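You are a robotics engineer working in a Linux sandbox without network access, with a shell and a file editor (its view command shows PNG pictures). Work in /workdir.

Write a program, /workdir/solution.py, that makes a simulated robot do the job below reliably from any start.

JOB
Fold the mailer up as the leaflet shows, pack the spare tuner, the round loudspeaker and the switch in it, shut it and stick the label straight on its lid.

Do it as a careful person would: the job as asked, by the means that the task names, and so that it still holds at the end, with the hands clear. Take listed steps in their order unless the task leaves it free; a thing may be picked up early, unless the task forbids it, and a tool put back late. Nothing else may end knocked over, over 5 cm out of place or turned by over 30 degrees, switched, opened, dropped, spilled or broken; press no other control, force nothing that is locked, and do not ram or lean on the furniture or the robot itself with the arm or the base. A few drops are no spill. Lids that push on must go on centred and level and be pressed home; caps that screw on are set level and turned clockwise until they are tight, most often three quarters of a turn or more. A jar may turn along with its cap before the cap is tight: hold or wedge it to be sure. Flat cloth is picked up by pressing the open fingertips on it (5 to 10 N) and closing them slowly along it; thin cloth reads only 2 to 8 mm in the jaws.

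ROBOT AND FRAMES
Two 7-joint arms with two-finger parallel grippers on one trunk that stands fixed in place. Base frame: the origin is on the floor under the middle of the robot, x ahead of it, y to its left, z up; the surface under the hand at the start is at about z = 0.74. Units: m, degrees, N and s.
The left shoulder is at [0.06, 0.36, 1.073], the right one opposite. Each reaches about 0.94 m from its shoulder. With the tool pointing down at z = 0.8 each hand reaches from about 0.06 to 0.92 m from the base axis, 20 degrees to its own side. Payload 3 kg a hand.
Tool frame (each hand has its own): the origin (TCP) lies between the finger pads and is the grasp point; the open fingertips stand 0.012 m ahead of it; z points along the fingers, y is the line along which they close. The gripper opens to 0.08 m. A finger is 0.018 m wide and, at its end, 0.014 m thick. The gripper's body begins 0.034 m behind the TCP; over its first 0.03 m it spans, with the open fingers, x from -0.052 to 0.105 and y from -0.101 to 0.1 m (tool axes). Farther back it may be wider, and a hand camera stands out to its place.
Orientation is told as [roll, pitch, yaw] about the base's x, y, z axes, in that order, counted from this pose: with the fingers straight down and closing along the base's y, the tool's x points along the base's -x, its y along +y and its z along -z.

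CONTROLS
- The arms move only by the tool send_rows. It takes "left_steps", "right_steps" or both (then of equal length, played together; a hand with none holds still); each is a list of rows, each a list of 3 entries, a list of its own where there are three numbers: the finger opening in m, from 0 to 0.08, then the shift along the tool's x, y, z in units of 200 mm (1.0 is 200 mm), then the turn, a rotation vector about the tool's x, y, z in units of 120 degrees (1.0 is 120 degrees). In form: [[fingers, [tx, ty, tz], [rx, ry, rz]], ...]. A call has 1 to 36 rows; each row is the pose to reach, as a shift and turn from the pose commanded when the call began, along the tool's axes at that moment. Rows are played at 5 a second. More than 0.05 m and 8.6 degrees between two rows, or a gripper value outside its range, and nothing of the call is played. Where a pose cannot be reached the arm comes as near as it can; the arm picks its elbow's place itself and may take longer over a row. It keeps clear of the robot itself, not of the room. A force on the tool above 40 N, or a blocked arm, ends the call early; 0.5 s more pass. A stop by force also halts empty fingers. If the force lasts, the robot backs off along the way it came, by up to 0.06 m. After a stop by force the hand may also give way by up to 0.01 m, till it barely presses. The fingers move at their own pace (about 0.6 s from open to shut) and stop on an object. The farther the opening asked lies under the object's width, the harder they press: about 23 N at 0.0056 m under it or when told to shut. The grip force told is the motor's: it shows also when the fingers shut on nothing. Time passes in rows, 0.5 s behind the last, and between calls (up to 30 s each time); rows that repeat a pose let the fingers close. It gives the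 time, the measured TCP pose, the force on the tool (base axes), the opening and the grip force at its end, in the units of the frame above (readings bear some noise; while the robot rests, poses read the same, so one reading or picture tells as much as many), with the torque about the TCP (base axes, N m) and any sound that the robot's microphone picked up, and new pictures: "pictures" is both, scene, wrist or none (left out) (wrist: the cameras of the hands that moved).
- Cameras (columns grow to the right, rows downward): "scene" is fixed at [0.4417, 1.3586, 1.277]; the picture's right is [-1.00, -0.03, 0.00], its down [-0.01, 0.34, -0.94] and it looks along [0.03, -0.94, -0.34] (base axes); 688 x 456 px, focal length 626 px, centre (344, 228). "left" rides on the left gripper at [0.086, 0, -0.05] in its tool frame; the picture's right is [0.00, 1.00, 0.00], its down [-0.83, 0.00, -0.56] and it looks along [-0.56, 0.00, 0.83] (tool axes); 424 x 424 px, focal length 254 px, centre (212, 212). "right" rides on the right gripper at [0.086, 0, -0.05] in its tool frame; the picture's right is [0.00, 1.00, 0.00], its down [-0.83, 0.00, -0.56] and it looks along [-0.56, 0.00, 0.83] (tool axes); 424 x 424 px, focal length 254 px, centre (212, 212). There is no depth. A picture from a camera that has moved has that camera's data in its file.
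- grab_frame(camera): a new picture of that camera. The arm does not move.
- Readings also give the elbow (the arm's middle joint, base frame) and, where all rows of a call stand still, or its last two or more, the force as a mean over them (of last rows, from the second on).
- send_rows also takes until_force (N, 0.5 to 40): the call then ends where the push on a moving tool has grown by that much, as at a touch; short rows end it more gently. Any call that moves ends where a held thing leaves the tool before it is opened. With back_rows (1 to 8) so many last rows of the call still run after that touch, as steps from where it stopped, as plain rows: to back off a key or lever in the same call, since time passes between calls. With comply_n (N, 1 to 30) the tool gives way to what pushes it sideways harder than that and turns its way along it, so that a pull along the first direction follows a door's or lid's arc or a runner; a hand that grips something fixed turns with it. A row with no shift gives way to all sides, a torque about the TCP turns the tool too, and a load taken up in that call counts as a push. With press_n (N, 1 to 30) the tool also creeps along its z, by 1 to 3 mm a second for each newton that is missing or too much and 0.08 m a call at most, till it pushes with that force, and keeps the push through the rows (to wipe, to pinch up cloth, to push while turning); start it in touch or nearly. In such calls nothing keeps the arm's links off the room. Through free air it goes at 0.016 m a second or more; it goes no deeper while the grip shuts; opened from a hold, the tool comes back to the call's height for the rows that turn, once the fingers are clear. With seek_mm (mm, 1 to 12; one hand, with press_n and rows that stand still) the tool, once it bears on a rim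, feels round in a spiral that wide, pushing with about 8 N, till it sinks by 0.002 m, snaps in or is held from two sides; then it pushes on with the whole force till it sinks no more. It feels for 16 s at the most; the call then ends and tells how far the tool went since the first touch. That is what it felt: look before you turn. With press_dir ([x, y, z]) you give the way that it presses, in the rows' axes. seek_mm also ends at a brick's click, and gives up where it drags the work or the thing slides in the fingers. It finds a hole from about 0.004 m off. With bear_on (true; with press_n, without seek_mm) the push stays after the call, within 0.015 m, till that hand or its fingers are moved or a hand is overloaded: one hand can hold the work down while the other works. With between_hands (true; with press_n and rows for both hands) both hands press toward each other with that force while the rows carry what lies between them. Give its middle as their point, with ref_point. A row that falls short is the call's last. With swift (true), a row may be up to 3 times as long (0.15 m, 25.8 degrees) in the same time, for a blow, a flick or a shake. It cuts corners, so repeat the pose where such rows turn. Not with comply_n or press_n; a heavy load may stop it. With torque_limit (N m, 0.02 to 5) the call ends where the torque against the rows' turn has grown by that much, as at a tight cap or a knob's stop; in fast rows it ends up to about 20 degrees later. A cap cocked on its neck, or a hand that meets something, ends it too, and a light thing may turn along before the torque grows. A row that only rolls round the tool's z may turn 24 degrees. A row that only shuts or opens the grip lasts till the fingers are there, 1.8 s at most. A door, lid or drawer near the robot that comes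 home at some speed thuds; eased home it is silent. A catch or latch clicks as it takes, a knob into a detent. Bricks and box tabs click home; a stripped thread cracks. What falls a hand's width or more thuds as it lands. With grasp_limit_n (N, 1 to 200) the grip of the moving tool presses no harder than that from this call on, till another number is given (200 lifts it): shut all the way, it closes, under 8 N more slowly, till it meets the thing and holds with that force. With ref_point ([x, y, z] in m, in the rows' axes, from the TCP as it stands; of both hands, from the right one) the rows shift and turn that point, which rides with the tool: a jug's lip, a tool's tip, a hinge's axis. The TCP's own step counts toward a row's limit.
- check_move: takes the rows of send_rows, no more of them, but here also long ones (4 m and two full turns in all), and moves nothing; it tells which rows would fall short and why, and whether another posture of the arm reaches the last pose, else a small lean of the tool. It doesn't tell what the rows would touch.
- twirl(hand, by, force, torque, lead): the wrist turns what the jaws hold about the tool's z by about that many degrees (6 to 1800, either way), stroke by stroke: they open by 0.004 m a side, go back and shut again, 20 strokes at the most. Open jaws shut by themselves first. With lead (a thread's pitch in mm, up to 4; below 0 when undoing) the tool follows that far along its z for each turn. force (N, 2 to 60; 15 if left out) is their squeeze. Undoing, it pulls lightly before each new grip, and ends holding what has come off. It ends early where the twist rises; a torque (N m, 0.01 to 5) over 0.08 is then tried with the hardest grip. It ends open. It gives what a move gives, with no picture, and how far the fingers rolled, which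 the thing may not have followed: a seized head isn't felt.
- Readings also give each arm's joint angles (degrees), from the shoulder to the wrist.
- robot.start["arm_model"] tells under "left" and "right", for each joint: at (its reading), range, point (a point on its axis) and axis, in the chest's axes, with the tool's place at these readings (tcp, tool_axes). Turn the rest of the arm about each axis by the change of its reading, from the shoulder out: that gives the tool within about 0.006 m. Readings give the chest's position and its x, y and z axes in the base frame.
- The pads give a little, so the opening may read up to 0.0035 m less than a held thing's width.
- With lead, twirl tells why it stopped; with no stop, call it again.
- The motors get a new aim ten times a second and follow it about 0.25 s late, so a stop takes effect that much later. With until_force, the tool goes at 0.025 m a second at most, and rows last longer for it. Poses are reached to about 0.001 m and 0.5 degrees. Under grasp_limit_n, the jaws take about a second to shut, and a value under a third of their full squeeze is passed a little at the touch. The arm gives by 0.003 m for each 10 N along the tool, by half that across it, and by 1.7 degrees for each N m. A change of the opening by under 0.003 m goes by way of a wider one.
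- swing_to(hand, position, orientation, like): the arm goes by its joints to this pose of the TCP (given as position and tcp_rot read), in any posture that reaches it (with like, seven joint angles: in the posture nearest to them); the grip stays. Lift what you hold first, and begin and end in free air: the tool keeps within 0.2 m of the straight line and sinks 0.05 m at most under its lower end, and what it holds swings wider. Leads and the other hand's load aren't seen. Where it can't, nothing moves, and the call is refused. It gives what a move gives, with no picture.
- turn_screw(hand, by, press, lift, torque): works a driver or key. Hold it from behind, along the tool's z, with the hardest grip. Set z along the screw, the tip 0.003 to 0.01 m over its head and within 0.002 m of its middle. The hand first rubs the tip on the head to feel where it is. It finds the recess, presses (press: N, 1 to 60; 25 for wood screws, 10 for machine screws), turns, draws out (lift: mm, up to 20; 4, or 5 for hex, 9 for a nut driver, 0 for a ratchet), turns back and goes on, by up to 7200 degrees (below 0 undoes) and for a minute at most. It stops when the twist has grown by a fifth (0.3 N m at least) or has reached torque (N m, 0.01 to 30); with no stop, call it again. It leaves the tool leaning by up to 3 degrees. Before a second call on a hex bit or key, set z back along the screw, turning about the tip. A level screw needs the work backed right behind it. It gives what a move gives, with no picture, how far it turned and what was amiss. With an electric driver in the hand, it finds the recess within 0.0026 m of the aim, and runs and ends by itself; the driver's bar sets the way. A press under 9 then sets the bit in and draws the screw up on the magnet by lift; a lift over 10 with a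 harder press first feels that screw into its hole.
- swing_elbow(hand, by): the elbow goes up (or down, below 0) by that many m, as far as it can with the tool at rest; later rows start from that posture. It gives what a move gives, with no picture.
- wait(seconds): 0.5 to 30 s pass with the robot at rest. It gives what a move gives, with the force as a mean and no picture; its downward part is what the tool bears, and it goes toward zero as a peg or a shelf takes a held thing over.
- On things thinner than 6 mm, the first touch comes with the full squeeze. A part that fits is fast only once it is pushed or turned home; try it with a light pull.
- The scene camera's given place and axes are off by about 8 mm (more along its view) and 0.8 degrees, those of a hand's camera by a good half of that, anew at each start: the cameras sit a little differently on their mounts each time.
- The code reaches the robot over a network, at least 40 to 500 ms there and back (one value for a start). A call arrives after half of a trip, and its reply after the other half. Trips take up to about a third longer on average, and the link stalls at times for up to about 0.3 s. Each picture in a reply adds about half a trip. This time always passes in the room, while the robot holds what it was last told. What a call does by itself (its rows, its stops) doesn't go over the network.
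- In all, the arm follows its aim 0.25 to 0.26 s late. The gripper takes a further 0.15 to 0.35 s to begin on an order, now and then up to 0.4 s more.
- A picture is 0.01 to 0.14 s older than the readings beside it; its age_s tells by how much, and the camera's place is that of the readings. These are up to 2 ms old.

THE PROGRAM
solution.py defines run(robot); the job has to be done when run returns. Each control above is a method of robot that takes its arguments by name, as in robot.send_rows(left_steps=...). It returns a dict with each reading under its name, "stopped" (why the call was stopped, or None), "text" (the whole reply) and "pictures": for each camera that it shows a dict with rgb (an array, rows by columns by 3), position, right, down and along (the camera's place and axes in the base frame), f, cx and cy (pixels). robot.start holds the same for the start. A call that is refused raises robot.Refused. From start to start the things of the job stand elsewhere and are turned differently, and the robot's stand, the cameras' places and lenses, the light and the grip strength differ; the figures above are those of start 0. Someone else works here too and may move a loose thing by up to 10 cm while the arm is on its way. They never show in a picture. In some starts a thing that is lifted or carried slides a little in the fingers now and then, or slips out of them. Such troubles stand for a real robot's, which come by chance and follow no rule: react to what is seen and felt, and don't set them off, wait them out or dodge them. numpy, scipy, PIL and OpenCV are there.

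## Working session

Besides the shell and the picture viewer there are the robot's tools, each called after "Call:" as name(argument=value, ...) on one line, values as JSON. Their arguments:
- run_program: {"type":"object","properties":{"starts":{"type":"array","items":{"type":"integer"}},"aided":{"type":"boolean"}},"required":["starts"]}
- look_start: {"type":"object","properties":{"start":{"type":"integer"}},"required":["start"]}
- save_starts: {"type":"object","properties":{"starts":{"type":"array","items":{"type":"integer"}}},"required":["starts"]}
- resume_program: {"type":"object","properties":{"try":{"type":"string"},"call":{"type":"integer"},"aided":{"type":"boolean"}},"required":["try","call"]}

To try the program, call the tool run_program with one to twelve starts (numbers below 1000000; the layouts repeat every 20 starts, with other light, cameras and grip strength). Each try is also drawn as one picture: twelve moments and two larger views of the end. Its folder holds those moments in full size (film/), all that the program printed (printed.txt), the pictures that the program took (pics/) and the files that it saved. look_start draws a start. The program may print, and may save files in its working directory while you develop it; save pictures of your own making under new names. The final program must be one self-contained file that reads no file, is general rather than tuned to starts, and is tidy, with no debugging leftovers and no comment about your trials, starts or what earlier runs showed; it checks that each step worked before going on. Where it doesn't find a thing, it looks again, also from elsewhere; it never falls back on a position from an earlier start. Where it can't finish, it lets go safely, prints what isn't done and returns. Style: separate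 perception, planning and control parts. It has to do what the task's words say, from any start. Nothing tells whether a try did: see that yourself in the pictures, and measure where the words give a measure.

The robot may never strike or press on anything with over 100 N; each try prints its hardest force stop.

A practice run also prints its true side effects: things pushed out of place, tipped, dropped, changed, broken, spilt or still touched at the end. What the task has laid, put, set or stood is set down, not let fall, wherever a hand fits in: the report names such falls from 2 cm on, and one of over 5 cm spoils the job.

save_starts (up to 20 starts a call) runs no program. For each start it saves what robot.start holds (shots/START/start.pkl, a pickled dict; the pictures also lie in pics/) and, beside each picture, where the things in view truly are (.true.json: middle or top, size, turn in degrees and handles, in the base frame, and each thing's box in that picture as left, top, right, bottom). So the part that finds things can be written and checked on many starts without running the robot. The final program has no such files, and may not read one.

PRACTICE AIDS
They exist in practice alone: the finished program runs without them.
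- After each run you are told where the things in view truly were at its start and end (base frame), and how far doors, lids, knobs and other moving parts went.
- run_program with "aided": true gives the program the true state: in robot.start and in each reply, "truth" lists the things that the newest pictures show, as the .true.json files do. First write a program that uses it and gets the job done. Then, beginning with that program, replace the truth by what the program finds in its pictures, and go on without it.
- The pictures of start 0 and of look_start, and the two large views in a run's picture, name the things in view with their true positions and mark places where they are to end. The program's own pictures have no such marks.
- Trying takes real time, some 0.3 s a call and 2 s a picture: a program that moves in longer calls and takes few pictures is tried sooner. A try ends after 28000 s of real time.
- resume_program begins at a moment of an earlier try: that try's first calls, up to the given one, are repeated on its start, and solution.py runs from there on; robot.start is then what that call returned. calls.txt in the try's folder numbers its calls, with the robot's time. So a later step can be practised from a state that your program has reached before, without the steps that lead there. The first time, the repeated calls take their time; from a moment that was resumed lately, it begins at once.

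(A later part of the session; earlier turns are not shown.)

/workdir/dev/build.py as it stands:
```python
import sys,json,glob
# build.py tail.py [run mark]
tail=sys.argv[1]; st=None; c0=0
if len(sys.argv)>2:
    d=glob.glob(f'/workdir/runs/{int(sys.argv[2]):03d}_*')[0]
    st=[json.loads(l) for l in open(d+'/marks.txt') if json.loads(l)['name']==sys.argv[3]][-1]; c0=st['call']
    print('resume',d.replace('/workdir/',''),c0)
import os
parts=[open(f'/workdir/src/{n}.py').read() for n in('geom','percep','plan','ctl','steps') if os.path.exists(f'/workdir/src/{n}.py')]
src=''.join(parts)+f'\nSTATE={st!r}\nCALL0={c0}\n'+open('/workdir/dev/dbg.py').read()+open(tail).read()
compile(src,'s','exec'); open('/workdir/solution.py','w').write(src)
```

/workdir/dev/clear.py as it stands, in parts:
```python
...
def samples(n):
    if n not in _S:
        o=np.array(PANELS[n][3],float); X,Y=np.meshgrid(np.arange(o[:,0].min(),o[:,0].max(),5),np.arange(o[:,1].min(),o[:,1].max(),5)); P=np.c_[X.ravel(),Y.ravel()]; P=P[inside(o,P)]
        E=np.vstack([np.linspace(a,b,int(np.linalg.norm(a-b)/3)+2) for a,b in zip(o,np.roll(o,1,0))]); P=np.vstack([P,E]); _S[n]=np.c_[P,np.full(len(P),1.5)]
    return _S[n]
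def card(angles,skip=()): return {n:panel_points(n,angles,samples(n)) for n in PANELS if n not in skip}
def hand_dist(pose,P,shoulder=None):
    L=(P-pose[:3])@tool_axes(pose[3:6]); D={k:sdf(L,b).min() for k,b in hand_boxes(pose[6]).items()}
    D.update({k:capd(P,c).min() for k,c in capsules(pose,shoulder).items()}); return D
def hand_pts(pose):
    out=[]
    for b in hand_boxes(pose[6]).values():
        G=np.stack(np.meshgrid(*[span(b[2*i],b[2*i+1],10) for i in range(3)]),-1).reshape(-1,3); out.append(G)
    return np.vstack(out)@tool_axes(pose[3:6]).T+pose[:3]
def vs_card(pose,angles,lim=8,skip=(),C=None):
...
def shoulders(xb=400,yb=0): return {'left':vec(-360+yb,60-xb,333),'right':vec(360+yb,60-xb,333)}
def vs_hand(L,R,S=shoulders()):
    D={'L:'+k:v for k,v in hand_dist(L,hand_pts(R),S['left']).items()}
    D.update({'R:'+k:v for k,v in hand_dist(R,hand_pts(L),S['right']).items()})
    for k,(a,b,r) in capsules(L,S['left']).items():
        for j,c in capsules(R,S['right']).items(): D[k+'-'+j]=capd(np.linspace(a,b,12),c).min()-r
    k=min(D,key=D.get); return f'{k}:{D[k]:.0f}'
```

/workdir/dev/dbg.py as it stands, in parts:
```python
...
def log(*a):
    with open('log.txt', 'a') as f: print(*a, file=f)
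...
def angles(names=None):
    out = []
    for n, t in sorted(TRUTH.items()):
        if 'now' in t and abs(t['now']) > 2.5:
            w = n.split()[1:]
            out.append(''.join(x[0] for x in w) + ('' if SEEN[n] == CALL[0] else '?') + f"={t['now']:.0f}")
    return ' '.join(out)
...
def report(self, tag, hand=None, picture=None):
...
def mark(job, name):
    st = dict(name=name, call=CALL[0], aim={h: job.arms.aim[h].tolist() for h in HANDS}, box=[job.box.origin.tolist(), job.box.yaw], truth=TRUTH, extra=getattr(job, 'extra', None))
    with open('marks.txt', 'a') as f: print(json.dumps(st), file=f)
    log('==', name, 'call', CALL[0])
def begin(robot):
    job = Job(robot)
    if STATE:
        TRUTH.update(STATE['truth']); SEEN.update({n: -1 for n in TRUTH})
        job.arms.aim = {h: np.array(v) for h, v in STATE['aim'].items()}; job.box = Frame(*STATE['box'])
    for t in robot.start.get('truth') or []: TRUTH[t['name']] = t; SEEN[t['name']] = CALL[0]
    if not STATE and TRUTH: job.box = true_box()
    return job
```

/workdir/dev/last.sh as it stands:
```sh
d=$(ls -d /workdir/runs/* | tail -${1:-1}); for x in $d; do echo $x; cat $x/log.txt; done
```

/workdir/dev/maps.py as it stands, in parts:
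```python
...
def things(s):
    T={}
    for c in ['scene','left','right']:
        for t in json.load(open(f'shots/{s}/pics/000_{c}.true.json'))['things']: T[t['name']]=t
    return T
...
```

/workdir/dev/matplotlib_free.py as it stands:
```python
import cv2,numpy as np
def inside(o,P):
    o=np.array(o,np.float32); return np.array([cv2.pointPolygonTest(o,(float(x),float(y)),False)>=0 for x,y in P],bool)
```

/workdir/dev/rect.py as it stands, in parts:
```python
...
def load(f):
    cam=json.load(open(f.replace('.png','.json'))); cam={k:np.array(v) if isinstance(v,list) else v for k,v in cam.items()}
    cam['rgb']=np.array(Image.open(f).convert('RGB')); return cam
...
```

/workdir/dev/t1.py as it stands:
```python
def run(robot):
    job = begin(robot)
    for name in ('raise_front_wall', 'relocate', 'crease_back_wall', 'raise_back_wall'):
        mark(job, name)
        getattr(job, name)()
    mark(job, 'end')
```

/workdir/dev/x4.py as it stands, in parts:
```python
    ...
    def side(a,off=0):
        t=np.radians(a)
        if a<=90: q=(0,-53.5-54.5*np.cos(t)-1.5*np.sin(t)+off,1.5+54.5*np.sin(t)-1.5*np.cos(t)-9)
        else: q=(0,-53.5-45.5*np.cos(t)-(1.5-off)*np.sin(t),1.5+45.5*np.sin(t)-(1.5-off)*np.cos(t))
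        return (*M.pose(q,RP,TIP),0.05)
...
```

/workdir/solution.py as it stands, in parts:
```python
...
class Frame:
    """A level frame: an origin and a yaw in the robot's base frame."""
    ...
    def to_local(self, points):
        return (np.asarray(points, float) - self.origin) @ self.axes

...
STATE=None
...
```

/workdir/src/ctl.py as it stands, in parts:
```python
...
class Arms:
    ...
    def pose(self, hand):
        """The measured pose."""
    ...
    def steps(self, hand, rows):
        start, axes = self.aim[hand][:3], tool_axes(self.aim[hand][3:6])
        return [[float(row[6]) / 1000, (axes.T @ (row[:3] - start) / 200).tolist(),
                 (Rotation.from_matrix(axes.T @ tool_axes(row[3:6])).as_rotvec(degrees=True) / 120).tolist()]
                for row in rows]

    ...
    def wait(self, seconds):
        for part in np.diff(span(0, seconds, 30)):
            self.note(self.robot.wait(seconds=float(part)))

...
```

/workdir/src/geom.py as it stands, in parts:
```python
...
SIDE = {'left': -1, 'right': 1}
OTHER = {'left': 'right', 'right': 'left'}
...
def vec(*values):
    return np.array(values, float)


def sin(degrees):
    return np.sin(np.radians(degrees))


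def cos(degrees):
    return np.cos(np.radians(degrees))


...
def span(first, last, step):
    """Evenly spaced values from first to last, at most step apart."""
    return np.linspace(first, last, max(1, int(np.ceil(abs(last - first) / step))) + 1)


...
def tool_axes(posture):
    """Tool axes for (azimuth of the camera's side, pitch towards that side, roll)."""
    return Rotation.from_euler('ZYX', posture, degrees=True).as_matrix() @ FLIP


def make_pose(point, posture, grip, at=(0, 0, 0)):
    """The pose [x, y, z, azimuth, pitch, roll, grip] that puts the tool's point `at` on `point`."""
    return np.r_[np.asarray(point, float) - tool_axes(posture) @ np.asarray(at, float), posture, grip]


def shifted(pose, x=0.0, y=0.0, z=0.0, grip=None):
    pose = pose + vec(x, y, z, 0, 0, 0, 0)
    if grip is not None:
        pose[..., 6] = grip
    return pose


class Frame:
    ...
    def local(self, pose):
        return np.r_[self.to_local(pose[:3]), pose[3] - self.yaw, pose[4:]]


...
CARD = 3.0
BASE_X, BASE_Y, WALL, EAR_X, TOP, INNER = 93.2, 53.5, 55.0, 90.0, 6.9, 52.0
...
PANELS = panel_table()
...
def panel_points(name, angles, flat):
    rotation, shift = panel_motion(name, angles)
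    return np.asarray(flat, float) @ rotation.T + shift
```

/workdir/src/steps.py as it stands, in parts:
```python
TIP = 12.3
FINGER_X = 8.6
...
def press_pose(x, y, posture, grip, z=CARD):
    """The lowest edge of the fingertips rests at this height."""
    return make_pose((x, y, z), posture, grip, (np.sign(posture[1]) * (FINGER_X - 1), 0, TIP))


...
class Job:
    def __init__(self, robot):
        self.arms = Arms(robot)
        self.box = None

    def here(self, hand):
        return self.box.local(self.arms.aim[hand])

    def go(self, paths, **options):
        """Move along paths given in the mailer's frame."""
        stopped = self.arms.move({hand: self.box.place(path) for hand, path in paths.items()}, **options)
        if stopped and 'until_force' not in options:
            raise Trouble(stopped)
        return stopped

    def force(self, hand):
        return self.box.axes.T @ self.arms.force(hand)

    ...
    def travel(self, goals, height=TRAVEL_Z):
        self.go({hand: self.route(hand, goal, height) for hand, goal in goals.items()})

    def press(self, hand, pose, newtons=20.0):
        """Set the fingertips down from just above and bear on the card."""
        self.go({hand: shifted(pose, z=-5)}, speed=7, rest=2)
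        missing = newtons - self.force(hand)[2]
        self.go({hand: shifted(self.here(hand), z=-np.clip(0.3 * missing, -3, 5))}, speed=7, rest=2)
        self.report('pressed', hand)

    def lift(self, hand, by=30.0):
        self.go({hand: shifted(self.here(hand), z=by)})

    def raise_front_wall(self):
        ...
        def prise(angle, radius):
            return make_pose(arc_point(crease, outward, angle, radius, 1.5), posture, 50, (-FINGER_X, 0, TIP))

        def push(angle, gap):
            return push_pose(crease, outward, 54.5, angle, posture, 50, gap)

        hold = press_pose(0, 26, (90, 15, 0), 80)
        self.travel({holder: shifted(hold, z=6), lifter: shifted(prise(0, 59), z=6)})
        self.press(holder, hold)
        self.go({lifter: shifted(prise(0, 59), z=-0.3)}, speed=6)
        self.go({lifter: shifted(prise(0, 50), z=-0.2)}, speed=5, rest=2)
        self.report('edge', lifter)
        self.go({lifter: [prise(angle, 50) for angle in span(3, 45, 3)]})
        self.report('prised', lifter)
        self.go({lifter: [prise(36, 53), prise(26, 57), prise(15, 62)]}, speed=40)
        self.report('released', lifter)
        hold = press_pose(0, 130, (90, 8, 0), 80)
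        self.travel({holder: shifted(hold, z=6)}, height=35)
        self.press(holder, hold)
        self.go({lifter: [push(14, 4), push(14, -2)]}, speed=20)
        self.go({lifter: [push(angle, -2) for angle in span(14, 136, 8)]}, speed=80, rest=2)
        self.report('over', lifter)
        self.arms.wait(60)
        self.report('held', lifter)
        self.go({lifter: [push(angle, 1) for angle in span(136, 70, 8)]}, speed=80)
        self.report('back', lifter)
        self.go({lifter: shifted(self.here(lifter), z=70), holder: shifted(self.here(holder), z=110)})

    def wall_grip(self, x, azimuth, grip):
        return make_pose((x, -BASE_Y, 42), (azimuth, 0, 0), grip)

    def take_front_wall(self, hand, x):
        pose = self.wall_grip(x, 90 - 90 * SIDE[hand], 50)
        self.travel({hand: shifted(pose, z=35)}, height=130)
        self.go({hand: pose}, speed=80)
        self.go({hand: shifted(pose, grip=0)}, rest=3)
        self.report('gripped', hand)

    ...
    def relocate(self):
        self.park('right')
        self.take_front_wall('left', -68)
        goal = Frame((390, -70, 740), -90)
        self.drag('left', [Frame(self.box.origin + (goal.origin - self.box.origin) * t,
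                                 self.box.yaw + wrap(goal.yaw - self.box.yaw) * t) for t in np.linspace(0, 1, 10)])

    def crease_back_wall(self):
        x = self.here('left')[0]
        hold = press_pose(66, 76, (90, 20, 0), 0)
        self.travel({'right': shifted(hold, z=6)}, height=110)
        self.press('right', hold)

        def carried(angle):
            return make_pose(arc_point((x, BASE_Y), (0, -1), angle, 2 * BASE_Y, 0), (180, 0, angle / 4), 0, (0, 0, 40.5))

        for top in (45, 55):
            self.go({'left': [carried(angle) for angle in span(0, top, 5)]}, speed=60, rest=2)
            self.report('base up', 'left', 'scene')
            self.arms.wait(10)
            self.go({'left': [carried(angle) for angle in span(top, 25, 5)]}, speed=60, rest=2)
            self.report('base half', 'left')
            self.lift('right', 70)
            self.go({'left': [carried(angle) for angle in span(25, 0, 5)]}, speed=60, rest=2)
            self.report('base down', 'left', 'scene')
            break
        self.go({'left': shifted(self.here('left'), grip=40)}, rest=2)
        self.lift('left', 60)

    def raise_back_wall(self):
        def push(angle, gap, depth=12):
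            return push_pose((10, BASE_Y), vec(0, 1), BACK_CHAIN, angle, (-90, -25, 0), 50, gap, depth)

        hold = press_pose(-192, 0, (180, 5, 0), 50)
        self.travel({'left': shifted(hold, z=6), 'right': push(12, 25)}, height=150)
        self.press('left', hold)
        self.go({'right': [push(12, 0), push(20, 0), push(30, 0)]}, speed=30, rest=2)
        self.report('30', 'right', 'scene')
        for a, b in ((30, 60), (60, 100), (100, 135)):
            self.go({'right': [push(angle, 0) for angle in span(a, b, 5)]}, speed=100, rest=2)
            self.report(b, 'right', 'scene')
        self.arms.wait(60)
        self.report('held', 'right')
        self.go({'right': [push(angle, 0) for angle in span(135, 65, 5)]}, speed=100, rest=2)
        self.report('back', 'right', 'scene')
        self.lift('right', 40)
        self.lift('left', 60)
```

```bash
cd /workdir; cat > /tmp/t.py <<'EOF'
import sys; sys.path.insert(0,'/workdir/dev')
from clear import *
S=shoulders(390,-70)
for hx,post,gx,tilt in((66,(90,20,0),-68,11),(76,(90,14,16),-68,11),(76,(90,10,20),-76,11),(76,(60,15,10),-68,11),(76,(45,15,0),-68,11)):
  hold=make_pose((hx,76,3),post,0,(0,0,12))
  o=[]
  for a in(0,15,30,45,55):
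    g=make_pose(vec(gx,53.5-107*cos(a),1.5+107*sin(a)),(180,0,tilt*a/45),0,(0,0,40))
    o.append(vs_hand(g,hold,S))
  P=hand_pts(hold); P=P[P[:,1]<53]
  print(hx,post,o,tool_axes(post)[:,2]*10,hand_pts(hold)[:,2].min().round(), 'max base angle',np.degrees(np.arctan2(P[:,2],53.5-P[:,1])).min() if len(P) else None, vs_card(hold,{},12))
EOF
python /tmp/t.py
```

```text
66 (90, 20, 0) ['L:palm:33', 'R:palm2:30', 'R:palm2:24', 'R:palm2:19', 'L:palm:28'] [-0.  -3.4 -9.4] -0.0 max base angle 81.41523521868724 ['back wall/f+0:-3', 'lid/cam:7', 'right back ear/f+0:8', 'right lid wing/cam:7', 'table:-0']
76 (90, 14, 16) ['L:palm2:49', 'R:palm2:48', 'R:palm2:49', 'R:palm2:53', 'R:palm2:56'] [-2.8 -2.3 -9.3] -3.0 max base angle 72.19060143031408 ['base/f+0:11', 'back wall/f+0:-3', 'right back ear/f+0:-2', 'right outer wall/f+0:11', 'table:-3']
76 (90, 10, 20) ['R:palm:57', 'R:palm2:59', 'R:palm2:62', 'R:palm2:67', 'R:palm2:66'] [-3.4 -1.6 -9.3] -3.0 max base angle 66.65986272484852 ['base/f+0:11', 'back wall/f+0:-4', 'right back ear/f+0:-2', 'right outer wall/f+0:12', 'table:-3']
76 (60, 15, 10) ['R:palm2:83', 'R:palm2:79', 'R:palm2:73', 'R:palm2:65', 'R:palm2:61'] [-2.8 -1.3 -9.5] -2.0 max base angle 40.71431052199972 ['base/f+0:6', 'back wall/f+0:-3', 'right back ear/f+0:-3', 'right outer wall/f+0:11', 'table:-2']
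76 (45, 15, 0) ['R:xbox:88', 'R:xbox:92', 'R:palm2:94', 'R:palm2:84', 'R:palm2:76'] [-1.8 -1.8 -9.7] 1.0 max base angle 44.61646786692227 ['base/f+0:6', 'back wall/f+0:-2', 'right back ear/f+0:-2', 'table:1']
```

```bash
cd /workdir; python - <<'EOF'
import re
s=open('src/steps.py').read()
s=s.replace('''    """The lowest edge of the fingertips rests at this height."""
    return make_pose((x, y, z), posture, grip, (np.sign(posture[1]) * (FINGER_X - 1), 0, TIP))
''','''    """The fingertips stand over this place, their lowest corner at this height."""
    droop = np.abs(tool_axes(posture)[2, :2]) @ (FINGER_X - 1, grip / 2 + 13)
    return make_pose((x, y, z + droop), posture, grip, (0, 0, TIP))
''')
s=s.replace("press_pose(66, 76, (90, 20, 0), 0)","press_pose(68, 76, (83, 14, 15), 0)")
s=s.replace('''        self.go({lifter: shifted(prise(0, 50), z=-0.2)}, speed=5, rest=2)
        self.report('edge', lifter)
        self.go({lifter: [prise(angle, 50) for angle in span(3, 45, 3)]})
''','''        self.go({lifter: shifted(prise(0, 50), z=-0.2)}, speed=5, rest=2)
        for _ in range(4):
            self.report('edge', lifter)
            missing = 17 + self.force(lifter)[1]
            if missing < 1.5:
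                break
            self.go({lifter: shifted(self.here(lifter), y=min(0.5 * missing, 4))}, speed=5, rest=2)
        rim = self.box.local(self.arms.pose(lifter))[1] + FINGER_X
        radius = rim + 54.5 - self.here(lifter)[1] - FINGER_X
        crease = (0, rim + 54.5)
        self.go({lifter: [prise(angle, radius) for angle in span(3, 45, 3)]})
''')
s=s.replace("self.press(holder, hold)\n        self.go({lifter: shifted(prise(0, 59)","self.press(holder, hold, 26)\n        self.go({lifter: shifted(prise(0, 59)")
s=s.replace("(-0.3 * missing","(-0.4 * missing").replace("np.clip(0.3 * missing, -3, 5)","np.clip(0.4 * missing, -3, 6)")
s=s.replace("span(14, 136, 8)","span(14, 140, 8)").replace("self.arms.wait(60)","self.arms.wait(30)").replace("span(136, 70, 8)","span(140, 70, 8)")
s=s.replace("self.take_front_wall('left', -68)","self.take_front_wall('left', -72)")
open('src/steps.py','w').write(s)
EOF
python dev/build.py dev/t1.py
```

```text
(no output)
```

Call:
run_program(starts=[16], aided=true)

```text
start 16: the program ran to its end; ended at 187 s after 52 calls; force stops 0; side effects: none; picture: runs/024_start16/film.png
truly, at the start (base frame, m): mailer middle [0.436, -0.097, 0.741], turned -15.0 degrees; spare tuner middle [0.423, 0.311, 0.753], turned -158.0 degrees; mailer inside top [0.437, -0.093, 0.743], turned -15.0 degrees; round loudspeaker middle [0.495, 0.346, 0.757], turned 112.0 degrees; switch middle [0.569, 0.377, 0.755], turned 112.0 degrees; label middle [0.436, -0.42, 0.815], turned -99.0 degrees; mailer right outer wall middle [0.553, -0.127, 0.741], turned to -0.0 degrees (shut 90.0, open 0.0); mailer right wall top middle [0.583, -0.135, 0.741], turned to 0.0 degrees (shut 90.0, open 0.0); mailer right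 front ear middle [0.525, -0.203, 0.741], turned to -0.0 degrees (shut 90.0, open 0.0); mailer right inner wall middle [0.612, -0.143, 0.741], turned to 0.0 degrees (shut 90.0, open 0.0); mailer right back ear middle [0.566, -0.048, 0.741], turned to 0.0 degrees (shut 90.0, open 0.0); mailer front wall middle [0.415, -0.175, 0.741], turned to 0.0 degrees (shut 90.0, open 0.0); mailer back wall middle [0.456, -0.018, 0.741], turned to -0.0 degrees (shut 90.0, open 0.0); order board middle [0.495, 0.346, 0.743], turned 112.0 degrees; mailer right lid wing middle [0.575, 0.033, 0.741], turned to 0.0 degrees (shut 90.0, open 0.0); mailer tuck flap middle [0.496, 0.132, 0.741], turned to -0.0 degrees (shut 90.0, open 0.0)
truly, at the end (base frame, m): mailer middle [0.389, -0.069, 0.741], turned -90.0 degrees; spare tuner middle [0.423, 0.311, 0.753], turned -158.0 degrees; mailer inside top [0.393, -0.069, 0.743], turned -90.0 degrees; round loudspeaker middle [0.495, 0.346, 0.757], turned 112.0 degrees; switch middle [0.569, 0.377, 0.755], turned 112.0 degrees; mailer left inner wall middle [0.389, 0.113, 0.742], turned to 0.1 degrees (shut 90.0, open 0.0); mailer tuck flap middle [0.49, -0.069, 0.918], turned to 1.5 degrees (shut 90.0, open 0.0); mailer left wall top middle [0.389, 0.083, 0.742], turned to -0.1 degrees (shut 90.0, open 0.0); mailer left outer wall middle [0.389, 0.052, 0.742], turned to 0.0 degrees (shut 90.0, open 0.0); mailer left front ear middle [0.332, 0.044, 0.767], turned to -0.9 degrees (shut 90.0, open 0.0); mailer left back ear middle [0.45, 0.044, 0.767], turned to 0.1 degrees (shut 90.0, open 0.0); mailer left lid wing middle [0.471, 0.032, 0.845], turned to 0.2 degrees (shut 90.0, open 0.0); mailer lid middle [0.471, -0.069, 0.845], turned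 to 1.3 degrees (shut 90.0, open 0.0); mailer right lid wing middle [0.471, -0.171, 0.845], turned to 1.0 degrees (shut 90.0, open 0.0); mailer front wall middle [0.332, -0.069, 0.768], turned to 82.4 degrees (shut 90.0, open 0.0); mailer back wall middle [0.45, -0.069, 0.768], turned to 73.8 degrees (shut 90.0, open 0.0)
truly, parts that move: mailer right outer wall turns from 90 (shut) to 0 (open) degrees: -0 at the start, -0 to 2.4 on the way, 0 at the end; mailer right wall top turns from 90 (shut) to 0 (open) degrees: 0 at the start, 0 to 0 on the way, -0 at the end; mailer right front ear turns from 90 (shut) to 0 (open) degrees: -0 at the start, -5.5 to -0 on the way, -0.9 at the end; mailer right inner wall turns from 90 (shut) to 0 (open) degrees: 0 at the start, 0 to 0 on the way, -0 at the end; mailer right back ear turns from 90 (shut) to 0 (open) degrees: 0 at the start, 0 to 1.3 on the way, 0.6 at the end; mailer front wall turns from 90 (shut) to 0 (open) degrees: 0 at the start, 0 to 138.5 on the way, 82.4 at the end; mailer back wall turns from 90 (shut) to 0 (open) degrees: -0 at the start, -0.1 to 128.7 on the way, 73.8 at the end; mailer right lid wing turns from 90 (shut) to 0 (open) degrees: 0 at the start, 0 to 1 on the way, 1 at the end
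```

```bash
cd /workdir; sh dev/last.sh
```

```text
/workdir/runs/024_start16
== raise_front_wall call 0
[3] pressed l:[ 0.3 28.9 16.6] F[-8.3  3.9 26.3] g80.0 | d(0.9,0.0,-0.0) z-0 t0 
[5] edge r:[  -0.1 -116.6   12.4] F[  1.7 -15.3   2.9] g49.9 | d(0.9,0.3,-0.2) z-0 t0 
[6] edge r:[  -0.  -116.3   12.4] F[ -0.3 -16.4   3.7] g49.9 | d(1.3,0.5,-0.3) z-0 t0 
[7] prised r:[  -1.2 -101.6   50. ] F[ -1.3 -14.3   6.5] g49.9 | d(1.6,1.5,-0.4) z-0 t0 fw=41
[8] released r:[  -1.4 -122.2   28.5] F[ 0.3 -0.3 -0.2] g49.9 | d(1.8,1.5,-0.3) z-0 t0 fw=16
[11] pressed l:[  0.7 131.5  16.1] F[-6.4  1.8 19.5] g80.0 | d(2.0,1.5,-0.3) z0 t0 fw=16
[13] over r:[ -0.4 -28.9  44.4] F[-2.2 -5.7  4.5] g50.2 | d(1.7,1.6,-0.5) z-0 t0 fw=138 lfe=-3 rfe=-3
[14] held r:[  0.  -28.5  44. ] F[-1.2 -4.   3.4] g50.2 | d(2.0,1.7,-0.5) z-0 t0 fw=138 lfe=-6 rfe=-6
[15] back r:[ -0.5 -82.7  55.5] F[ 0.2 -0.3  0. ] g50.2 | d(1.9,1.7,-0.5) z0 t0 fw=82
== relocate call 16
[21] gripped l:[-71.5 -53.4  41.3] F[0.1 0.  0.2] g2.6 | d(0.1,0.2,0.1) z0 t0 fw=90
[22] dragged l:[-72.4 -53.   42.2] F[-0.2  0.   0.3] g2.6 | d(-1.0,1.2,0.4) z0 t1 fw=89
== crease_back_wall call 22
[26] pressed r:[71.5 79.1 16.9] F[ 1.9 -6.6 20.3] g0.0 | d(-1.1,0.9,0.4) z0 t1 fw=89
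[28] base up l:[-71.6 -14.7 116.5] F[-1.9 -1.5 -2.4] g2.6 | d(-1.5,23.4,-0.9) z38 t43 bw=42 fw=58
[30] base half l:[-71.6 -39.2  87.1] F[ 0.8  2.9 -1.8] g2.6 | d(-1.3,8.8,-0.5) z24 t24 bw=24 fw=71
[33] base down l:[-72.5 -54.7  41.6] F[0.  0.2 0.5] g2.6 | d(-1.0,-0.9,0.0) z0 t0 bw=19 fw=90
== raise_back_wall call 35
[39] pressed l:[-193.4   -0.3   15.7] F[-1.4 -4.7 16.5] g49.8 | d(-0.9,-0.8,0.1) z0 t0 bw?=19 fw=82
[41] 30 r:[ 11.  240.8  99.2] F[ 0.1  0.3 -0.1] g50.0 | d(-0.9,-1.3,-0.2) z0 t0 bw=28 fw=82 l=3
[43] 60 r:[  9.2 165.3 174.2] F[0.3 1.1 0.2] g49.9 | d(-0.9,-1.0,0.1) z0 t0 bw=51 fw=82 l=10 tf=3
[45] 100 r:[ 12.3  34.6 201.6] F[0.1 0.8 0.1] g50.4 | d(-0.6,-1.2,-0.1) z0 t0 bw=92 fw=82 l=10 tf=3
[47] 135 r:[  8.8 -70.2 147.2] F[ 0.1  0.5 -0.1] g50.4 | d(-0.9,-1.1,-0.0) z0 t0 bw=128 fw=82 l=8
[48] held r:[  8.8 -70.2 147.3] F[0.1 0.6 0.4] g50.4 | d(-0.8,-1.2,-0.2) z0 t0 bw=129 fw=82 l=8
[50] back r:[  9.2 150.6 184.5] F[0.1 0.1 0.2] g50.4 | d(-0.6,-1.2,-0.2) z0 t0 bw=74 fw=82
== end call 52
```

```bash
cd /workdir; cat > src/plan.py <<'EOF'


def on_side(side, poses):
    """Poses that were planned for the mailer's right, for the given side."""
    poses = np.array(poses, float)
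    if side == 'left':
        poses[..., [0, 5]] *= -1
        poses[..., 3] = 180 - poses[..., 3]
    return poses


def ear_pose(wall, angle, gap=0.0):
    """One finger of the open hand stands behind the right ear of a wall, the ear being at this angle."""
    way = -1 if wall == 'front' else 1
    along, push = vec(cos(angle), -way * sin(angle)), vec(-sin(angle), -way * cos(angle))
    if wall == 'front':
        hinge, radius, posture = vec(EAR_X, -BASE_Y), 34, (-90, 0, 0)
    else:
        hinge = vec(EAR_X, BASE_Y + np.interp(angle, (0, 40, 90, 150), (4, 0, 1, 6)))
        radius = np.interp(angle, (0, 45), (40, 34))
        posture = (np.interp(angle, (0, 20, 70), (-45, -50, -85)), np.interp(angle, (0, 40, 90), (22, 22, 10)), 0)
    middle = hinge + radius * along - (gap + CARD / 2 + np.abs(push) @ (8.0, 8.6)) * push
    return make_pose((*middle, 26), posture, 80, (0, 47, 6))
EOF
cat > /tmp/t.py <<'EOF'
import sys; sys.path.insert(0,'/workdir/dev')
from clear import *
exec(open('/workdir/src/plan.py').read())
S=shoulders(390,-70)
anchor=make_pose((-66,-53.5,42),(180,10,0),0)
for w in('front','back'):
  for a,gap in[(0,10)]+[(a,0) for a in range(0,171,20)]:
    p=ear_pose(w,a,gap); ang={'front wall':90,'back wall':82,'right front ear':90 if w=='back' else a,'right back ear':a if w=='back' else 0}
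    print(w,a,p[:3],vs_card(p,ang,12),vs_hand(anchor,p,S))
EOF
python /tmp/t.py
```

```text
front 0 [171.  -73.6  32. ] ['front wall/palm:9', 'right front ear/f+0:10', 'right front ear/palm:11'] R:palm2:89
front 0 [171.  -63.6  32. ] ['front wall/palm:8', 'right front ear/f+0:-0', 'right front ear/palm:10'] R:palm2:89
front 20 [173.2 -53.4  32. ] ['front wall/palm:8', 'right front ear/f+1:-2', 'right front ear/palm:11'] L:xbox:91
front 40 [171.5 -41.8  32. ] ['front wall/palm:8', 'right front ear/f+1:-3', 'right front ear/palm:10'] L:xbox:90
front 60 [165.  -30.4  32. ] ['front wall/palm:10', 'right front ear/f+1:-3', 'right front ear/palm:11'] L:xbox:83
front 80 [153.6 -21.9  32. ] ['right front ear/f+1:-4', 'right front ear/palm:11'] L:xbox:72
front 100 [141.8 -18.1  32. ] ['right front ear/f+1:-4', 'right front ear/palm:12'] L:xbox:60
front 120 [131.  -17.7  32. ] ['right front ear/f+1:-4', 'right front ear/palm:12'] L:xbox:49
front 140 [119.5 -21.5  32. ] ['right front ear/f+1:-3', 'right front ear/palm:12'] L:xbox:38
front 160 [109.3 -30.3  32. ] ['front wall/palm:10', 'right front ear/f+1:-2', 'right front ear/palm:11'] L:xbox:28
back 0 [164.8 109.2  31.6] ['right back ear/f+1:-2', 'right lid wing/palm2:-2'] L:xbox:135
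back 0 [164.8  99.2  31.6] ['right back ear/f+1:-6', 'right lid wing/palm3:3'] R:palm2:130
back 20 [166.7  82.8  31.6] ['right back ear/f+1:-6', 'right lid wing/palm3:6'] R:palm2:122
back 40 [168.3  59.9  31.6] ['right front ear/palm:12', 'right back ear/f+1:-7'] R:palm2:110
back 60 [164.4  38.9  31.7] ['right back ear/f+1:-7'] R:palm2:94
back 80 [153.5  25.5  31.9] ['right back ear/f+1:-5', 'right lid wing/xbox:8'] R:palm2:77
back 100 [141.7  23.   31.9] ['right back ear/f+1:-3', 'right lid wing/xbox:1'] R:palm2:65
back 120 [130.9  24.2  31.9] ['right back ear/f+1:-1', 'right lid wing/xbox:-4'] R:palm2:55
back 140 [119.4  29.7  31.9] ['right back ear/f+0:-0', 'right lid wing/xbox:-10'] R:palm2:47
back 160 [109.2  39.4  31.9] ['front wall/cam:10', 'back wall/f+0:8', 'lid/xbox:6', 'right front ear/cam:8', 'right back ear/f+0:-2', 'right lid wing/xbox:-17'] R:palm2:45
```

```bash
cd /workdir; cat > /tmp/t.py <<'EOF'
import sys; sys.path.insert(0,'/workdir/dev')
from clear import *
import itertools
for a,mid in((100,(95,18)),(130,(78,21)),(160,(62,36))):
  C=card({'front wall':90,'back wall':80,'right front ear':90,'right back ear':a},skip=[n for n in PANELS if n.startswith('left') or n in('tuck flap','right back ear','base')])
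  P=np.vstack(list(C.values())+[panel_points('right back ear',{'back wall':80,'right back ear':a},samples('right back ear'))]); ne=len(samples('right back ear'))
  res=[]
  for az,pi,ro,z in itertools.product((-110,-100,-90,-80,-70),(10,15,20,25,30),(-10,0,10),(26,32)):
    p=make_pose((*mid,z),(az,pi,ro),80,(0,47,6)); D=hand_dist(p,P); D={k:v for k,v in D.items() if k[:2]!='f+'}
    k=min(D,key=D.get); res.append((round(min(D[k]-1.5,hand_pts(p)[:,2].min()-3),1),k,az,pi,ro,z))
  res.sort(reverse=True); print(a,res[:7])
EOF
python /tmp/t.py | sed 's/np.float64//g'
```

```text
100 [((20.0), 'xbox', -100, 15, 0, 32), ((17.3), 'cam', -100, 20, 10, 32), ((17.0), 'palm', -100, 20, 0, 32), ((16.9), 'xbox', -100, 10, 0, 32), ((16.6), 'palm', -90, 20, 10, 32), ((16.3), 'xbox', -100, 15, 10, 32), ((16.0), 'xbox', -90, 20, 0, 32)]
130 [((14.8), 'palm', -90, 25, 0, 32), ((14.4), 'xbox', -80, 25, 10, 32), ((12.5), 'cam', -90, 25, 10, 32), ((12.3), 'palm', -80, 30, 10, 32), ((12.2), 'palm', -90, 30, 10, 32), ((11.8), 'xbox', -90, 20, 0, 32), ((11.8), 'palm', -70, 30, 10, 32)]
160 [((5.9), 'xbox', -80, 30, 10, 32), ((5.1), 'xbox', -80, 30, 10, 26), ((1.5), 'xbox', -90, 25, 0, 26), ((1.5), 'cam', -90, 30, 0, 32), ((1.5), 'cam', -90, 30, 0, 26), ((1.5), 'cam', -90, 25, 0, 32), ((1.1), 'xbox', -90, 30, -10, 32)]
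```

```bash
cd /workdir; python - <<'EOF'
s=open('src/plan.py').read()
s=s[:s.index('def ear_pose')]+'''def ear_pose(wall, angle, gap=0.0):
    """One finger of the open hand stands behind the right ear of a wall, the ear being at this angle."""
    way = -1 if wall == 'front' else 1
    along, push = vec(cos(angle), -way * sin(angle)), vec(-sin(angle), -way * cos(angle))
    if wall == 'front':
        hinge, posture, height = vec(EAR_X, -BASE_Y), (-90, 0, 0), 26
    else:
        hinge = vec(EAR_X, BASE_Y + np.interp(angle, (0, 40, 90, 160), (6, 0, 0, 8)))
        posture = [np.interp(angle, (0, 20, 80, 160), values)
                   for values in ((-40, -48, -90, -85), (24, 22, 18, 27), (0, 0, 0, 6))]
        height = np.interp(angle, (0, 90), (26, 30))
    radius = np.interp(angle, (0, 45, 90, 135), (39, 35, 34, 37))
    middle = hinge + radius * along - (gap + CARD / 2 + np.abs(push) @ (8.0, 8.6)) * push
    return make_pose((*middle, height), posture, 80, (0, 47, 6))
'''
open('src/plan.py','w').write(s)
s=open('src/steps.py').read()
s=s.replace("(100, 135))","(100, 146))").replace("span(135, 65, 5)","span(146, 70, 5)").replace("self.arms.wait(60)","self.arms.wait(30)")
s=s.replace('''    def wall_grip(self, x, azimuth, grip):
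        return make_pose((x, -BASE_Y, 42), (azimuth, 0, 0), grip)

    def take_front_wall(self, hand, x):
        pose = self.wall_grip(x, 90 - 90 * SIDE[hand], 50)
''','''    def take_front_wall(self, hand, x, lean=0.0):
        pose = on_side(hand, make_pose((x, -BASE_Y, 42), (0, lean, 0), 50))
''').replace("self.take_front_wall('left', -72)","self.take_front_wall('left', 72)")
s+='''
    def let_go(self, hand):
        self.go({hand: shifted(self.here(hand), grip=40)}, rest=2)
        self.lift(hand, 60)

    def clear(self, hand):
        """Draw the hand up and out to its own side."""
        here = self.here(hand)
        self.go({hand: [np.r_[here[:2], max(here[2], 130), here[3:]], np.r_[SIDE[hand] * 230, -60, 160, here[3:]]]})

    def fold_ears(self, side):
        anchor = OTHER[side]
        self.clear(side)
        self.take_front_wall(anchor, 70, 14)
        self.go({anchor: shifted(self.here(anchor), z=-2)}, speed=10)
        for wall in ('front', 'back'):
            def at(angle, gap=0.0):
                return on_side(side, ear_pose(wall, angle, gap))

            outside = on_side(side, shifted(ear_pose(wall, 0, 8), x=45))
            self.travel({side: outside}, height=100)
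            self.go({side: at(0, 8)}, speed=80)
            self.report('at ' + wall, side, side)
            for a, b in ((0, 45), (45, 90), (90, 130), (130, 165)):
                self.go({side: [at(angle) for angle in span(a, b, 8)]}, speed=70, rest=2)
                self.report(b, side + ' ' + anchor)
            self.arms.wait(15)
            self.report('held', side, 'scene ' + side)
            self.go({side: [at(angle, 2) for angle in span(165, 75, 10)] + [at(75, 25)]}, speed=70)
            self.report('back', side, side)
        self.clear(side)
        self.let_go(anchor)
        self.report('ears', None, 'scene')
'''
open('src/steps.py','w').write(s)
EOF
cat > dev/t1.py <<'EOF'
STEPS = [('raise_front_wall',), ('relocate',), ('crease_back_wall',), ('raise_back_wall',), ('fold_ears', 'right'), ('fold_ears', 'left')]
def run(robot):
    job = begin(robot)
    names = ['_'.join(s) for s in STEPS] + ['end']
    try:
        for s in STEPS[names.index(STATE['name']) if STATE else 0:]:
            mark(job, '_'.join(s))
            getattr(job, s[0])(*s[1:])
        mark(job, 'end')
    except Trouble as e:
        log('TROUBLE', e); job.report('trouble', 'left right', 'scene left right')
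EOF
python dev/build.py dev/t1.py 24 raise_back_wall
```

```text
resume runs/024_start16 35
```

Call:
resume_program(try="runs/024_start16", call=35, aided=true)

```text
start 16: the program ran to its end; ended at 237 s after 38 calls; force stops 1, the hardest at 40 N; side effects: pc label feed is still touched; pc mailer lid is still touched; picture: runs/025_start16/film.png
truly, at the start (base frame, m): mailer middle [0.436, -0.097, 0.741], turned -15.0 degrees; spare tuner middle [0.423, 0.311, 0.753], turned -158.0 degrees; mailer inside top [0.437, -0.093, 0.743], turned -15.0 degrees; round loudspeaker middle [0.495, 0.346, 0.757], turned 112.0 degrees; switch middle [0.569, 0.377, 0.755], turned 112.0 degrees; label middle [0.436, -0.42, 0.815], turned -99.0 degrees; mailer right outer wall middle [0.553, -0.127, 0.741], turned to -0.0 degrees (shut 90.0, open 0.0); mailer right wall top middle [0.583, -0.135, 0.741], turned to 0.0 degrees (shut 90.0, open 0.0); mailer right front ear middle [0.525, -0.203, 0.741], turned to -0.0 degrees (shut 90.0, open 0.0); mailer right inner wall middle [0.612, -0.143, 0.741], turned to 0.0 degrees (shut 90.0, open 0.0); mailer right back ear middle [0.566, -0.048, 0.741], turned to 0.0 degrees (shut 90.0, open 0.0); mailer front wall middle [0.415, -0.175, 0.741], turned to 0.0 degrees (shut 90.0, open 0.0); mailer back wall middle [0.456, -0.018, 0.741], turned to -0.0 degrees (shut 90.0, open 0.0); order board middle [0.495, 0.346, 0.743], turned 112.0 degrees; mailer right lid wing middle [0.575, 0.033, 0.741], turned to 0.0 degrees (shut 90.0, open 0.0); mailer tuck flap middle [0.496, 0.132, 0.741], turned to -0.0 degrees (shut 90.0, open 0.0)
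truly, at the end (base frame, m): mailer middle [0.547, -0.15, 0.795], turned -75.0 degrees; spare tuner middle [0.423, 0.311, 0.753], turned -158.0 degrees; mailer inside top [0.545, -0.15, 0.799], turned -75.0 degrees; round loudspeaker middle [0.495, 0.346, 0.757], turned 112.0 degrees; switch middle [0.569, 0.377, 0.755], turned 112.0 degrees; mailer right lid wing middle [0.485, -0.271, 0.794], turned to -0.1 degrees (shut 90.0, open 0.0); mailer right back ear middle [0.552, -0.265, 0.84], turned to -1.2 degrees (shut 90.0, open 0.0); mailer right outer wall middle [0.577, -0.267, 0.795], turned to 0.9 degrees (shut 90.0, open 0.0); mailer right front ear middle [0.549, -0.266, 0.742], turned to 0.1 degrees (shut 90.0, open 0.0); mailer right wall top middle [0.584, -0.297, 0.795], turned to 1.3 degrees (shut 90.0, open 0.0); mailer right inner wall middle [0.59, -0.327, 0.795], turned to 1.1 degrees (shut 90.0, open 0.0); mailer lid middle [0.46, -0.172, 0.795], turned to 21.2 degrees (shut 90.0, open 0.0); mailer left lid wing middle [0.434, -0.074, 0.794], turned to 0.1 degrees (shut 90.0, open 0.0); mailer back wall middle [0.523, -0.156, 0.839], turned to 111.5 degrees (shut 90.0, open 0.0); mailer front wall middle [0.519, -0.157, 0.741], turned to 88.8 degrees (shut 90.0, open 0.0); mailer tuck flap middle [0.401, -0.188, 0.751], turned to -18.1 degrees (shut 90.0, open 0.0)
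truly, parts that move: mailer right outer wall turns from 90 (shut) to 0 (open) degrees: -0 at the start, -0 to 2.4 on the way, 0.9 at the end; mailer right wall top turns from 90 (shut) to 0 (open) degrees: 0 at the start, -0.9 to 1.3 on the way, 1.3 at the end; mailer right front ear turns from 90 (shut) to 0 (open) degrees: -0 at the start, -5.4 to 0.1 on the way, 0.1 at the end; mailer right inner wall turns from 90 (shut) to 0 (open) degrees: 0 at the start, -0.5 to 1.1 on the way, 1.1 at the end; mailer right back ear turns from 90 (shut) to 0 (open) degrees: 0 at the start, -8.4 to 1.3 on the way, -1.2 at the end; mailer front wall turns from 90 (shut) to 0 (open) degrees: 0 at the start, 0 to 138.5 on the way, 88.8 at the end; mailer back wall turns from 90 (shut) to 0 (open) degrees: -0 at the start, -0.1 to 139.4 on the way, 111.5 at the end; mailer right lid wing turns from 90 (shut) to 0 (open) degrees: 0 at the start, -0.2 to 1.1 on the way, -0.1 at the end
```

```bash
cd /workdir; sh dev/last.sh
```

```text
/workdir/runs/025_start16
== raise_back_wall call 35
[39] pressed l:[-193.2   -0.1   15.6] F[ 0.2 -4.4 18.8] g49.7 | d(0.1,-0.0,0.0) z0 t0 bw?=19 fw?=83
[41] 30 r:[ 10.8 241.3  99. ] F[-0.1  0.6 -0. ] g49.9 | d(0.3,-0.5,-0.2) z0 t0 bw=28 fw=82 l=3
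[43] 60 r:[  9.5 164.7 173.8] F[ 0.1  0.5 -0.2] g49.9 | d(0.1,-0.7,-0.2) z0 t0 bw=52 fw=82 l=10 tf=3
[45] 100 r:[ 12.1  34.9 200.5] F[-0.3  0.6  0.1] g49.9 | d(0.3,-0.7,-0.3) z0 t0 bw=92 fw=82 l=10 tf=3
[47] 146 r:[  9.4 -92.3 118.5] F[-0.3 -0.2  1.2] g49.9 | d(0.2,-0.7,-0.2) z0 t0 bw=136 fw=82 l=13
[48] held r:[  9.4 -92.3 118.5] F[ 0.  -0.1  1.3] g49.9 | d(0.2,-0.6,-0.3) z0 t0 bw=137 fw=82 l=12 rbe=-3
[50] back r:[  9.9 134.4 192.1] F[-0.3  0.2 -0.2] g49.9 | d(0.4,-0.7,-0.4) z0 t0 bw=80 fw=82
== fold_ears_right call 52
[56] gripped l:[-68.7 -53.9  42.2] F[-0.1 -0.  -0.1] g0.2 | d(131.4,-22.8,-1.5) z0 t0 bw?=100 fw=82 l=34
[60] at front r:[176.7 -71.7  34.1] F[ 4.9 -1.2 10.6] g79.2 | d(83.0,22.0,0.0) z44 t54 bw?=100 fw=71 l=28 rbe=-8 tf=-27
[61] 45 r:[170.9 -38.6  33.3] F[ 0.8 -2.4  8.8] g79.6 l:[-68.4 -54.4  39.9] F[ 0.2  0.2 -0.1] g0.2 | d(83.0,22.0,0.0) z44 t54 bw?=100 fw=71 l=27 rbe=-8 tf=-35
[62] 90 r:[146.8 -19.3  33. ] F[ 1.6 -0.8  5.7] g79.7 l:[-68.3 -54.3  39.9] F[-0.1 -0.1 -0. ] g0.2 | d(83.0,22.0,0.0) z44 t54 bw=139 fw=71 l=28 rbe=-8 tf=-32
[63] 130 r:[124.  -16.7  32.3] F[ 0.7 -0.6  2.1] g79.6 l:[-68.4 -54.3  39.9] F[-0.   0.2  0.2] g0.2 | d(83.0,22.0,0.0) z44 t54 bw=136 fw=71 l=32 rbe=-4 tf=-22
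[64] 165 r:[104.2 -31.3  32.9] F[1.1 1.  3. ] g79.5 l:[-68.4 -54.3  39.9] F[-0.2  0.   0.2] g0.2 | d(83.0,22.0,0.0) z44 t54 bw=119 fw=75 l=29 tf=-22
[67] held r:[104.1 -31.4  32.9] F[1.1 0.5 2.8] g79.5 | d(25.8,67.6,-3.4) z52 t76 bw=119 fw=76 l=29 tf=-22
[69] back r:[180.4 -29.7  32.9] F[-1.2 -0.8  2.5] g80.0 | d(84.7,83.2,-3.5) z54 t89 bw=109 fw=88 l=26 tf=-21
  # 70 stopped in row 13 (right hand): the force on the tool passed its limit at 40 N (the readings are from after the stop); the commanded pose is now the measured one
TROUBLE stopped in row 13 (right hand): the force on the tool passed its limit at 40 N (the readings are from after the stop); the commanded pose is now the measured one
[73] trouble l:[-68.1 -54.5  40.1] F[ 0.6 -0.4  0.2] g0.2 r:[206.1 115.1  68.5] F[-0.3 -0.4  4. ] g80.0 | d(92.2,114.0,28.4) z54 t89 bw=112 fw=89 l=21 tf=-18
```

```bash
cd /workdir; cat > dev/dry.py <<'EOF'
import sys,os,inspect; sys.path.insert(0,'/workdir/dev')
import clear as K, numpy as np, pickle
from scipy.spatial.transform import Rotation
G={}; os.chdir('/tmp'); exec(open('/workdir/solution.py').read(),G)
from maps import things
os.chdir('/workdir'); s=int(sys.argv[1]) if len(sys.argv)>1 else 16
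st=pickle.load(open(f'shots/{s}/start.pkl','rb')); st['truth']=list(things(s).values()); os.chdir('/tmp')
class Fake:
    start=st
JOB=[None]; A=G['Arms']
def move(self,paths,speed=200.,spin=35.,rest=0,**o):
    job=JOB[0]; paths={h:np.atleast_2d(np.array(p,float)) for h,p in paths.items()}
    rows=self.rows(paths,min(speed,100),min(spin,25)); who=[f for f in inspect.stack()[1:] if f.function not in('go','travel','lift','press','clear')][0]
    C=K.card(job.angles); ALL=np.vstack(list(C.values())); hits={}; n=len(next(iter(rows.values())))
    S={h:job.box.to_local((*G['SHOULDER'][h],1073)) for h in G['HANDS']}
    for i in sorted(set(range(0,n,max(1,n//25)))|{n-1}):
        P={h:job.box.local(rows[h][i] if h in rows else self.aim[h]) for h in G['HANDS']}
        k,v=K.vs_hand(P['left'],P['right'],S).rsplit(':',1)
        if float(v)<35: hits['hands '+k]=min(hits.get('hands '+k,99),float(v))
        for h in rows:
            d=rows[h][i][3]-G['wrist_middle'](h,rows[h][i][:3])
            if abs(d)>150: hits[h+' wrist']=round(d)
            if min(K.hand_dist(P[h],ALL).values())>6: continue
            for t in K.vs_card(P[h],None,4,C=C):
                k,v=t.rsplit(':',1)
                if k=='table' and float(v)>-1: continue
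                if '/f' in k:
                    if speed<150: continue
                    k=k[:-2]
                k=h[0]+' '+k; hits[k]=min(hits.get(k,99),float(v))
    if hits: print(f'{who.function}:{who.code_context[0].strip()[:50]}',{k:int(v) for k,v in hits.items()})
    for h in rows: self.aim[h]=rows[h][-1].copy()
A.move=move; A.wait=lambda *a:None; A.look=lambda *a:None; A.pose=(lambda old:lambda s,h: s.aim[h].copy() if h in s.aim else old(s,h))(A.pose)
A.force=lambda s,h: np.array([0,0,20.]); A.opening=lambda s,h: max(2.7,min(s.aim[h][6],80)) if h in s.aim else 80
G['Job'].report=lambda *a,**k:None; G['mark']=lambda j,n:print('==',n); G['Job'].locate=lambda *a,**k:None
b=G['begin']
def begin(r): JOB[0]=b(r); return JOB[0]
G['begin']=begin; G['run'](Fake())
EOF
python - <<'EOF'
s=open('src/steps.py').read()
s=s.replace("        self.box = None\n","        self.box = None\n        self.angles = {}\n")
s=s.replace("        self.go({lifter: shifted(self.here(lifter), z=70)","        self.angles['front wall'] = 82\n        self.go({lifter: shifted(self.here(lifter), z=70)")
s=s.replace("""        self.lift('right', 40)
        self.lift('left', 60)
""","""        self.angles['back wall'] = 80
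        self.go({'right': [shifted(self.here('right'), y=15, z=20), shifted(self.here('right'), x=240, y=15, z=20)]})
        self.lift('left', 120)
""")
s=s.replace("        self.go({'left': shifted(self.here('left'), grip=40)}, rest=2)\n        self.lift('left', 60)\n\n    def raise_back","        self.angles['back wall'] = 19\n        self.let_go('left')\n\n    def raise_back")
s=s.replace("""        self.go({hand: [np.r_[here[:2], max(here[2], 130), here[3:]], np.r_[SIDE[hand] * 230, -60, 160, here[3:]]]})""",
"""        top = max(here[2], 140)
        self.go({hand: [np.r_[here[:2], top, here[3:]], np.r_[SIDE[hand] * 260, here[1], top, here[3:]],
                        np.r_[SIDE[hand] * 260, -60, 160, here[3:]]]})""")
s=s.replace("            self.report('back', side, side)\n","            self.report('back', side, side)\n            self.angles[f'{side} {wall} ear'] = 90\n")
open('src/steps.py','w').write(s)
s=open('dev/dbg.py').read()
s=s.replace("extra=getattr(job, 'extra', None)","angles=job.angles").replace("job.box = Frame(*STATE['box'])","job.box = Frame(*STATE['box']); job.angles = STATE.get('angles') or {'front wall': 82, 'back wall': 19}")
open('dev/dbg.py','w').write(s)
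EOF
python dev/build.py dev/t1.py; time python dev/dry.py
```

```text
== raise_front_wallTraceback (most recent call last):
  File "/workdir/dev/dry.py", line 38, in <module>
    G['begin']=begin; G['run'](Fake())
                      ~~~~~~~~^^^^^^^^
  File "<string>", line 552, in run
  File "<string>", line 348, in raise_front_wall
  File "<string>", line 327, in press
  File "<string>", line 306, in go
  File "/workdir/dev/dry.py", line 31, in move
    if hits: print(f'{who.function}:{who.code_context[0].strip()[:50]}',{k:int(v) for k,v in hits.items()})
                                     ~~~~~~~~~~~~~~~~^^^
TypeError: 'NoneType' object is not subscriptable

real	0m2.974s
user	0m1.524s
sys	0m0.282s
```

```bash
cd /workdir; sed -i "s#exec(open('/workdir/solution.py').read(),G)#exec(compile(open('/workdir/solution.py').read(),'/workdir/solution.py','exec'),G)#" dev/dry.py; export OMP_NUM_THREADS=1; time python dev/dry.py; nproc
```

```text
== raise_front_wall
raise_front_wall:self.press(holder, hold, 26) {'l table': -2}
raise_front_wall:self.press(holder, hold, 26) {'l table': -4}
raise_front_wall:self.go({lifter: shifted(self.here(lifter), y=min( {'hands R:xbox': 32}
raise_front_wall:self.go({lifter: [prise(angle, radius) for angle i {'hands R:xbox': 32, 'r front wall/f': 0, 'hands L:xbox': 25}
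raise_front_wall:self.go({lifter: [prise(36, 53), prise(26, 57), pr {'hands L:xbox': 26}
raise_front_wall:self.press(holder, hold) {'l table': -2}
raise_front_wall:self.press(holder, hold) {'l table': -2}
raise_front_wall:self.go({lifter: shifted(self.here(lifter), z=70), {'r front wall/f': -2}
== relocate
take_front_wall:self.go({hand: shifted(pose, grip=0)}, rest=3) {'l front wall/f': -7}
== crease_back_wall
crease_back_wall:self.press('right', hold) {'r table': -2}
crease_back_wall:self.press('right', hold) {'r table': -2}
crease_back_wall:self.lift('right', 70) {'hands L:palm2': 34}
crease_back_wall:self.go({'left': [carried(angle) for angle in span {'hands L:palm2': 34}
== raise_back_wall
raise_back_wall:self.press('left', hold) {'l table': -2}
raise_back_wall:self.press('left', hold) {'l table': -2}
== fold_ears_right
take_front_wall:self.go({hand: shifted(pose, grip=0)}, rest=3) {'l front wall/f': -8}
fold_ears:self.go({side: [at(angle) for angle in span(a, b,  {'hands R:palm2': 30}
fold_ears:self.go({side: [at(angle, 2) for angle in span(165 {'hands R:palm2': 30}
fold_ears:self.go({side: at(0, 8)}, speed=80) {'r right lid wing/palm2': 3}
fold_ears:self.go({side: [at(angle) for angle in span(a, b,  {'r right lid wing/palm3': 2}
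fold_ears:self.go({side: [at(angle) for angle in span(a, b,  {'hands R:palm2': 31, 'r front wall/cam': -1, 'r right front ear/cam': -2, 'r right lid wing/xbox': 0, 'hands L:xbox': 29, 'r lid/xbox': 0}
fold_ears:self.go({side: [at(angle, 2) for angle in span(165 {'hands R:palm2': 29, 'r front wall/cam': -1, 'r lid/xbox': 2, 'r right front ear/cam': -1, 'r right lid wing/xbox': 1}
== fold_ears_left
take_front_wall:self.go({hand: shifted(pose, grip=0)}, rest=3) {'r front wall/f': -8}
fold_ears:self.go({side: [at(angle) for angle in span(a, b,  {'hands L:palm2': 30}
fold_ears:self.go({side: [at(angle, 2) for angle in span(165 {'hands R:xbox': 30}
fold_ears:self.go({side: at(0, 8)}, speed=80) {'l left lid wing/palm2': 3}
fold_ears:self.go({side: [at(angle) for angle in span(a, b,  {'l left lid wing/palm3': 2}
fold_ears:self.go({side: [at(angle) for angle in span(a, b,  {'hands L:palm2': 31, 'l front wall/cam': -1, 'l left front ear/cam': -2, 'l left lid wing/xbox': 0, 'hands R:xbox': 29, 'l lid/xbox': 0}
fold_ears:self.go({side: [at(angle, 2) for angle in span(165 {'hands L:palm2': 29, 'l front wall/cam': -1, 'l lid/xbox': 2, 'l left front ear/cam': -1, 'l left lid wing/xbox': 1}
== end
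1
real	0m14.483s
user	0m14.284s
sys	0m0.196s
```

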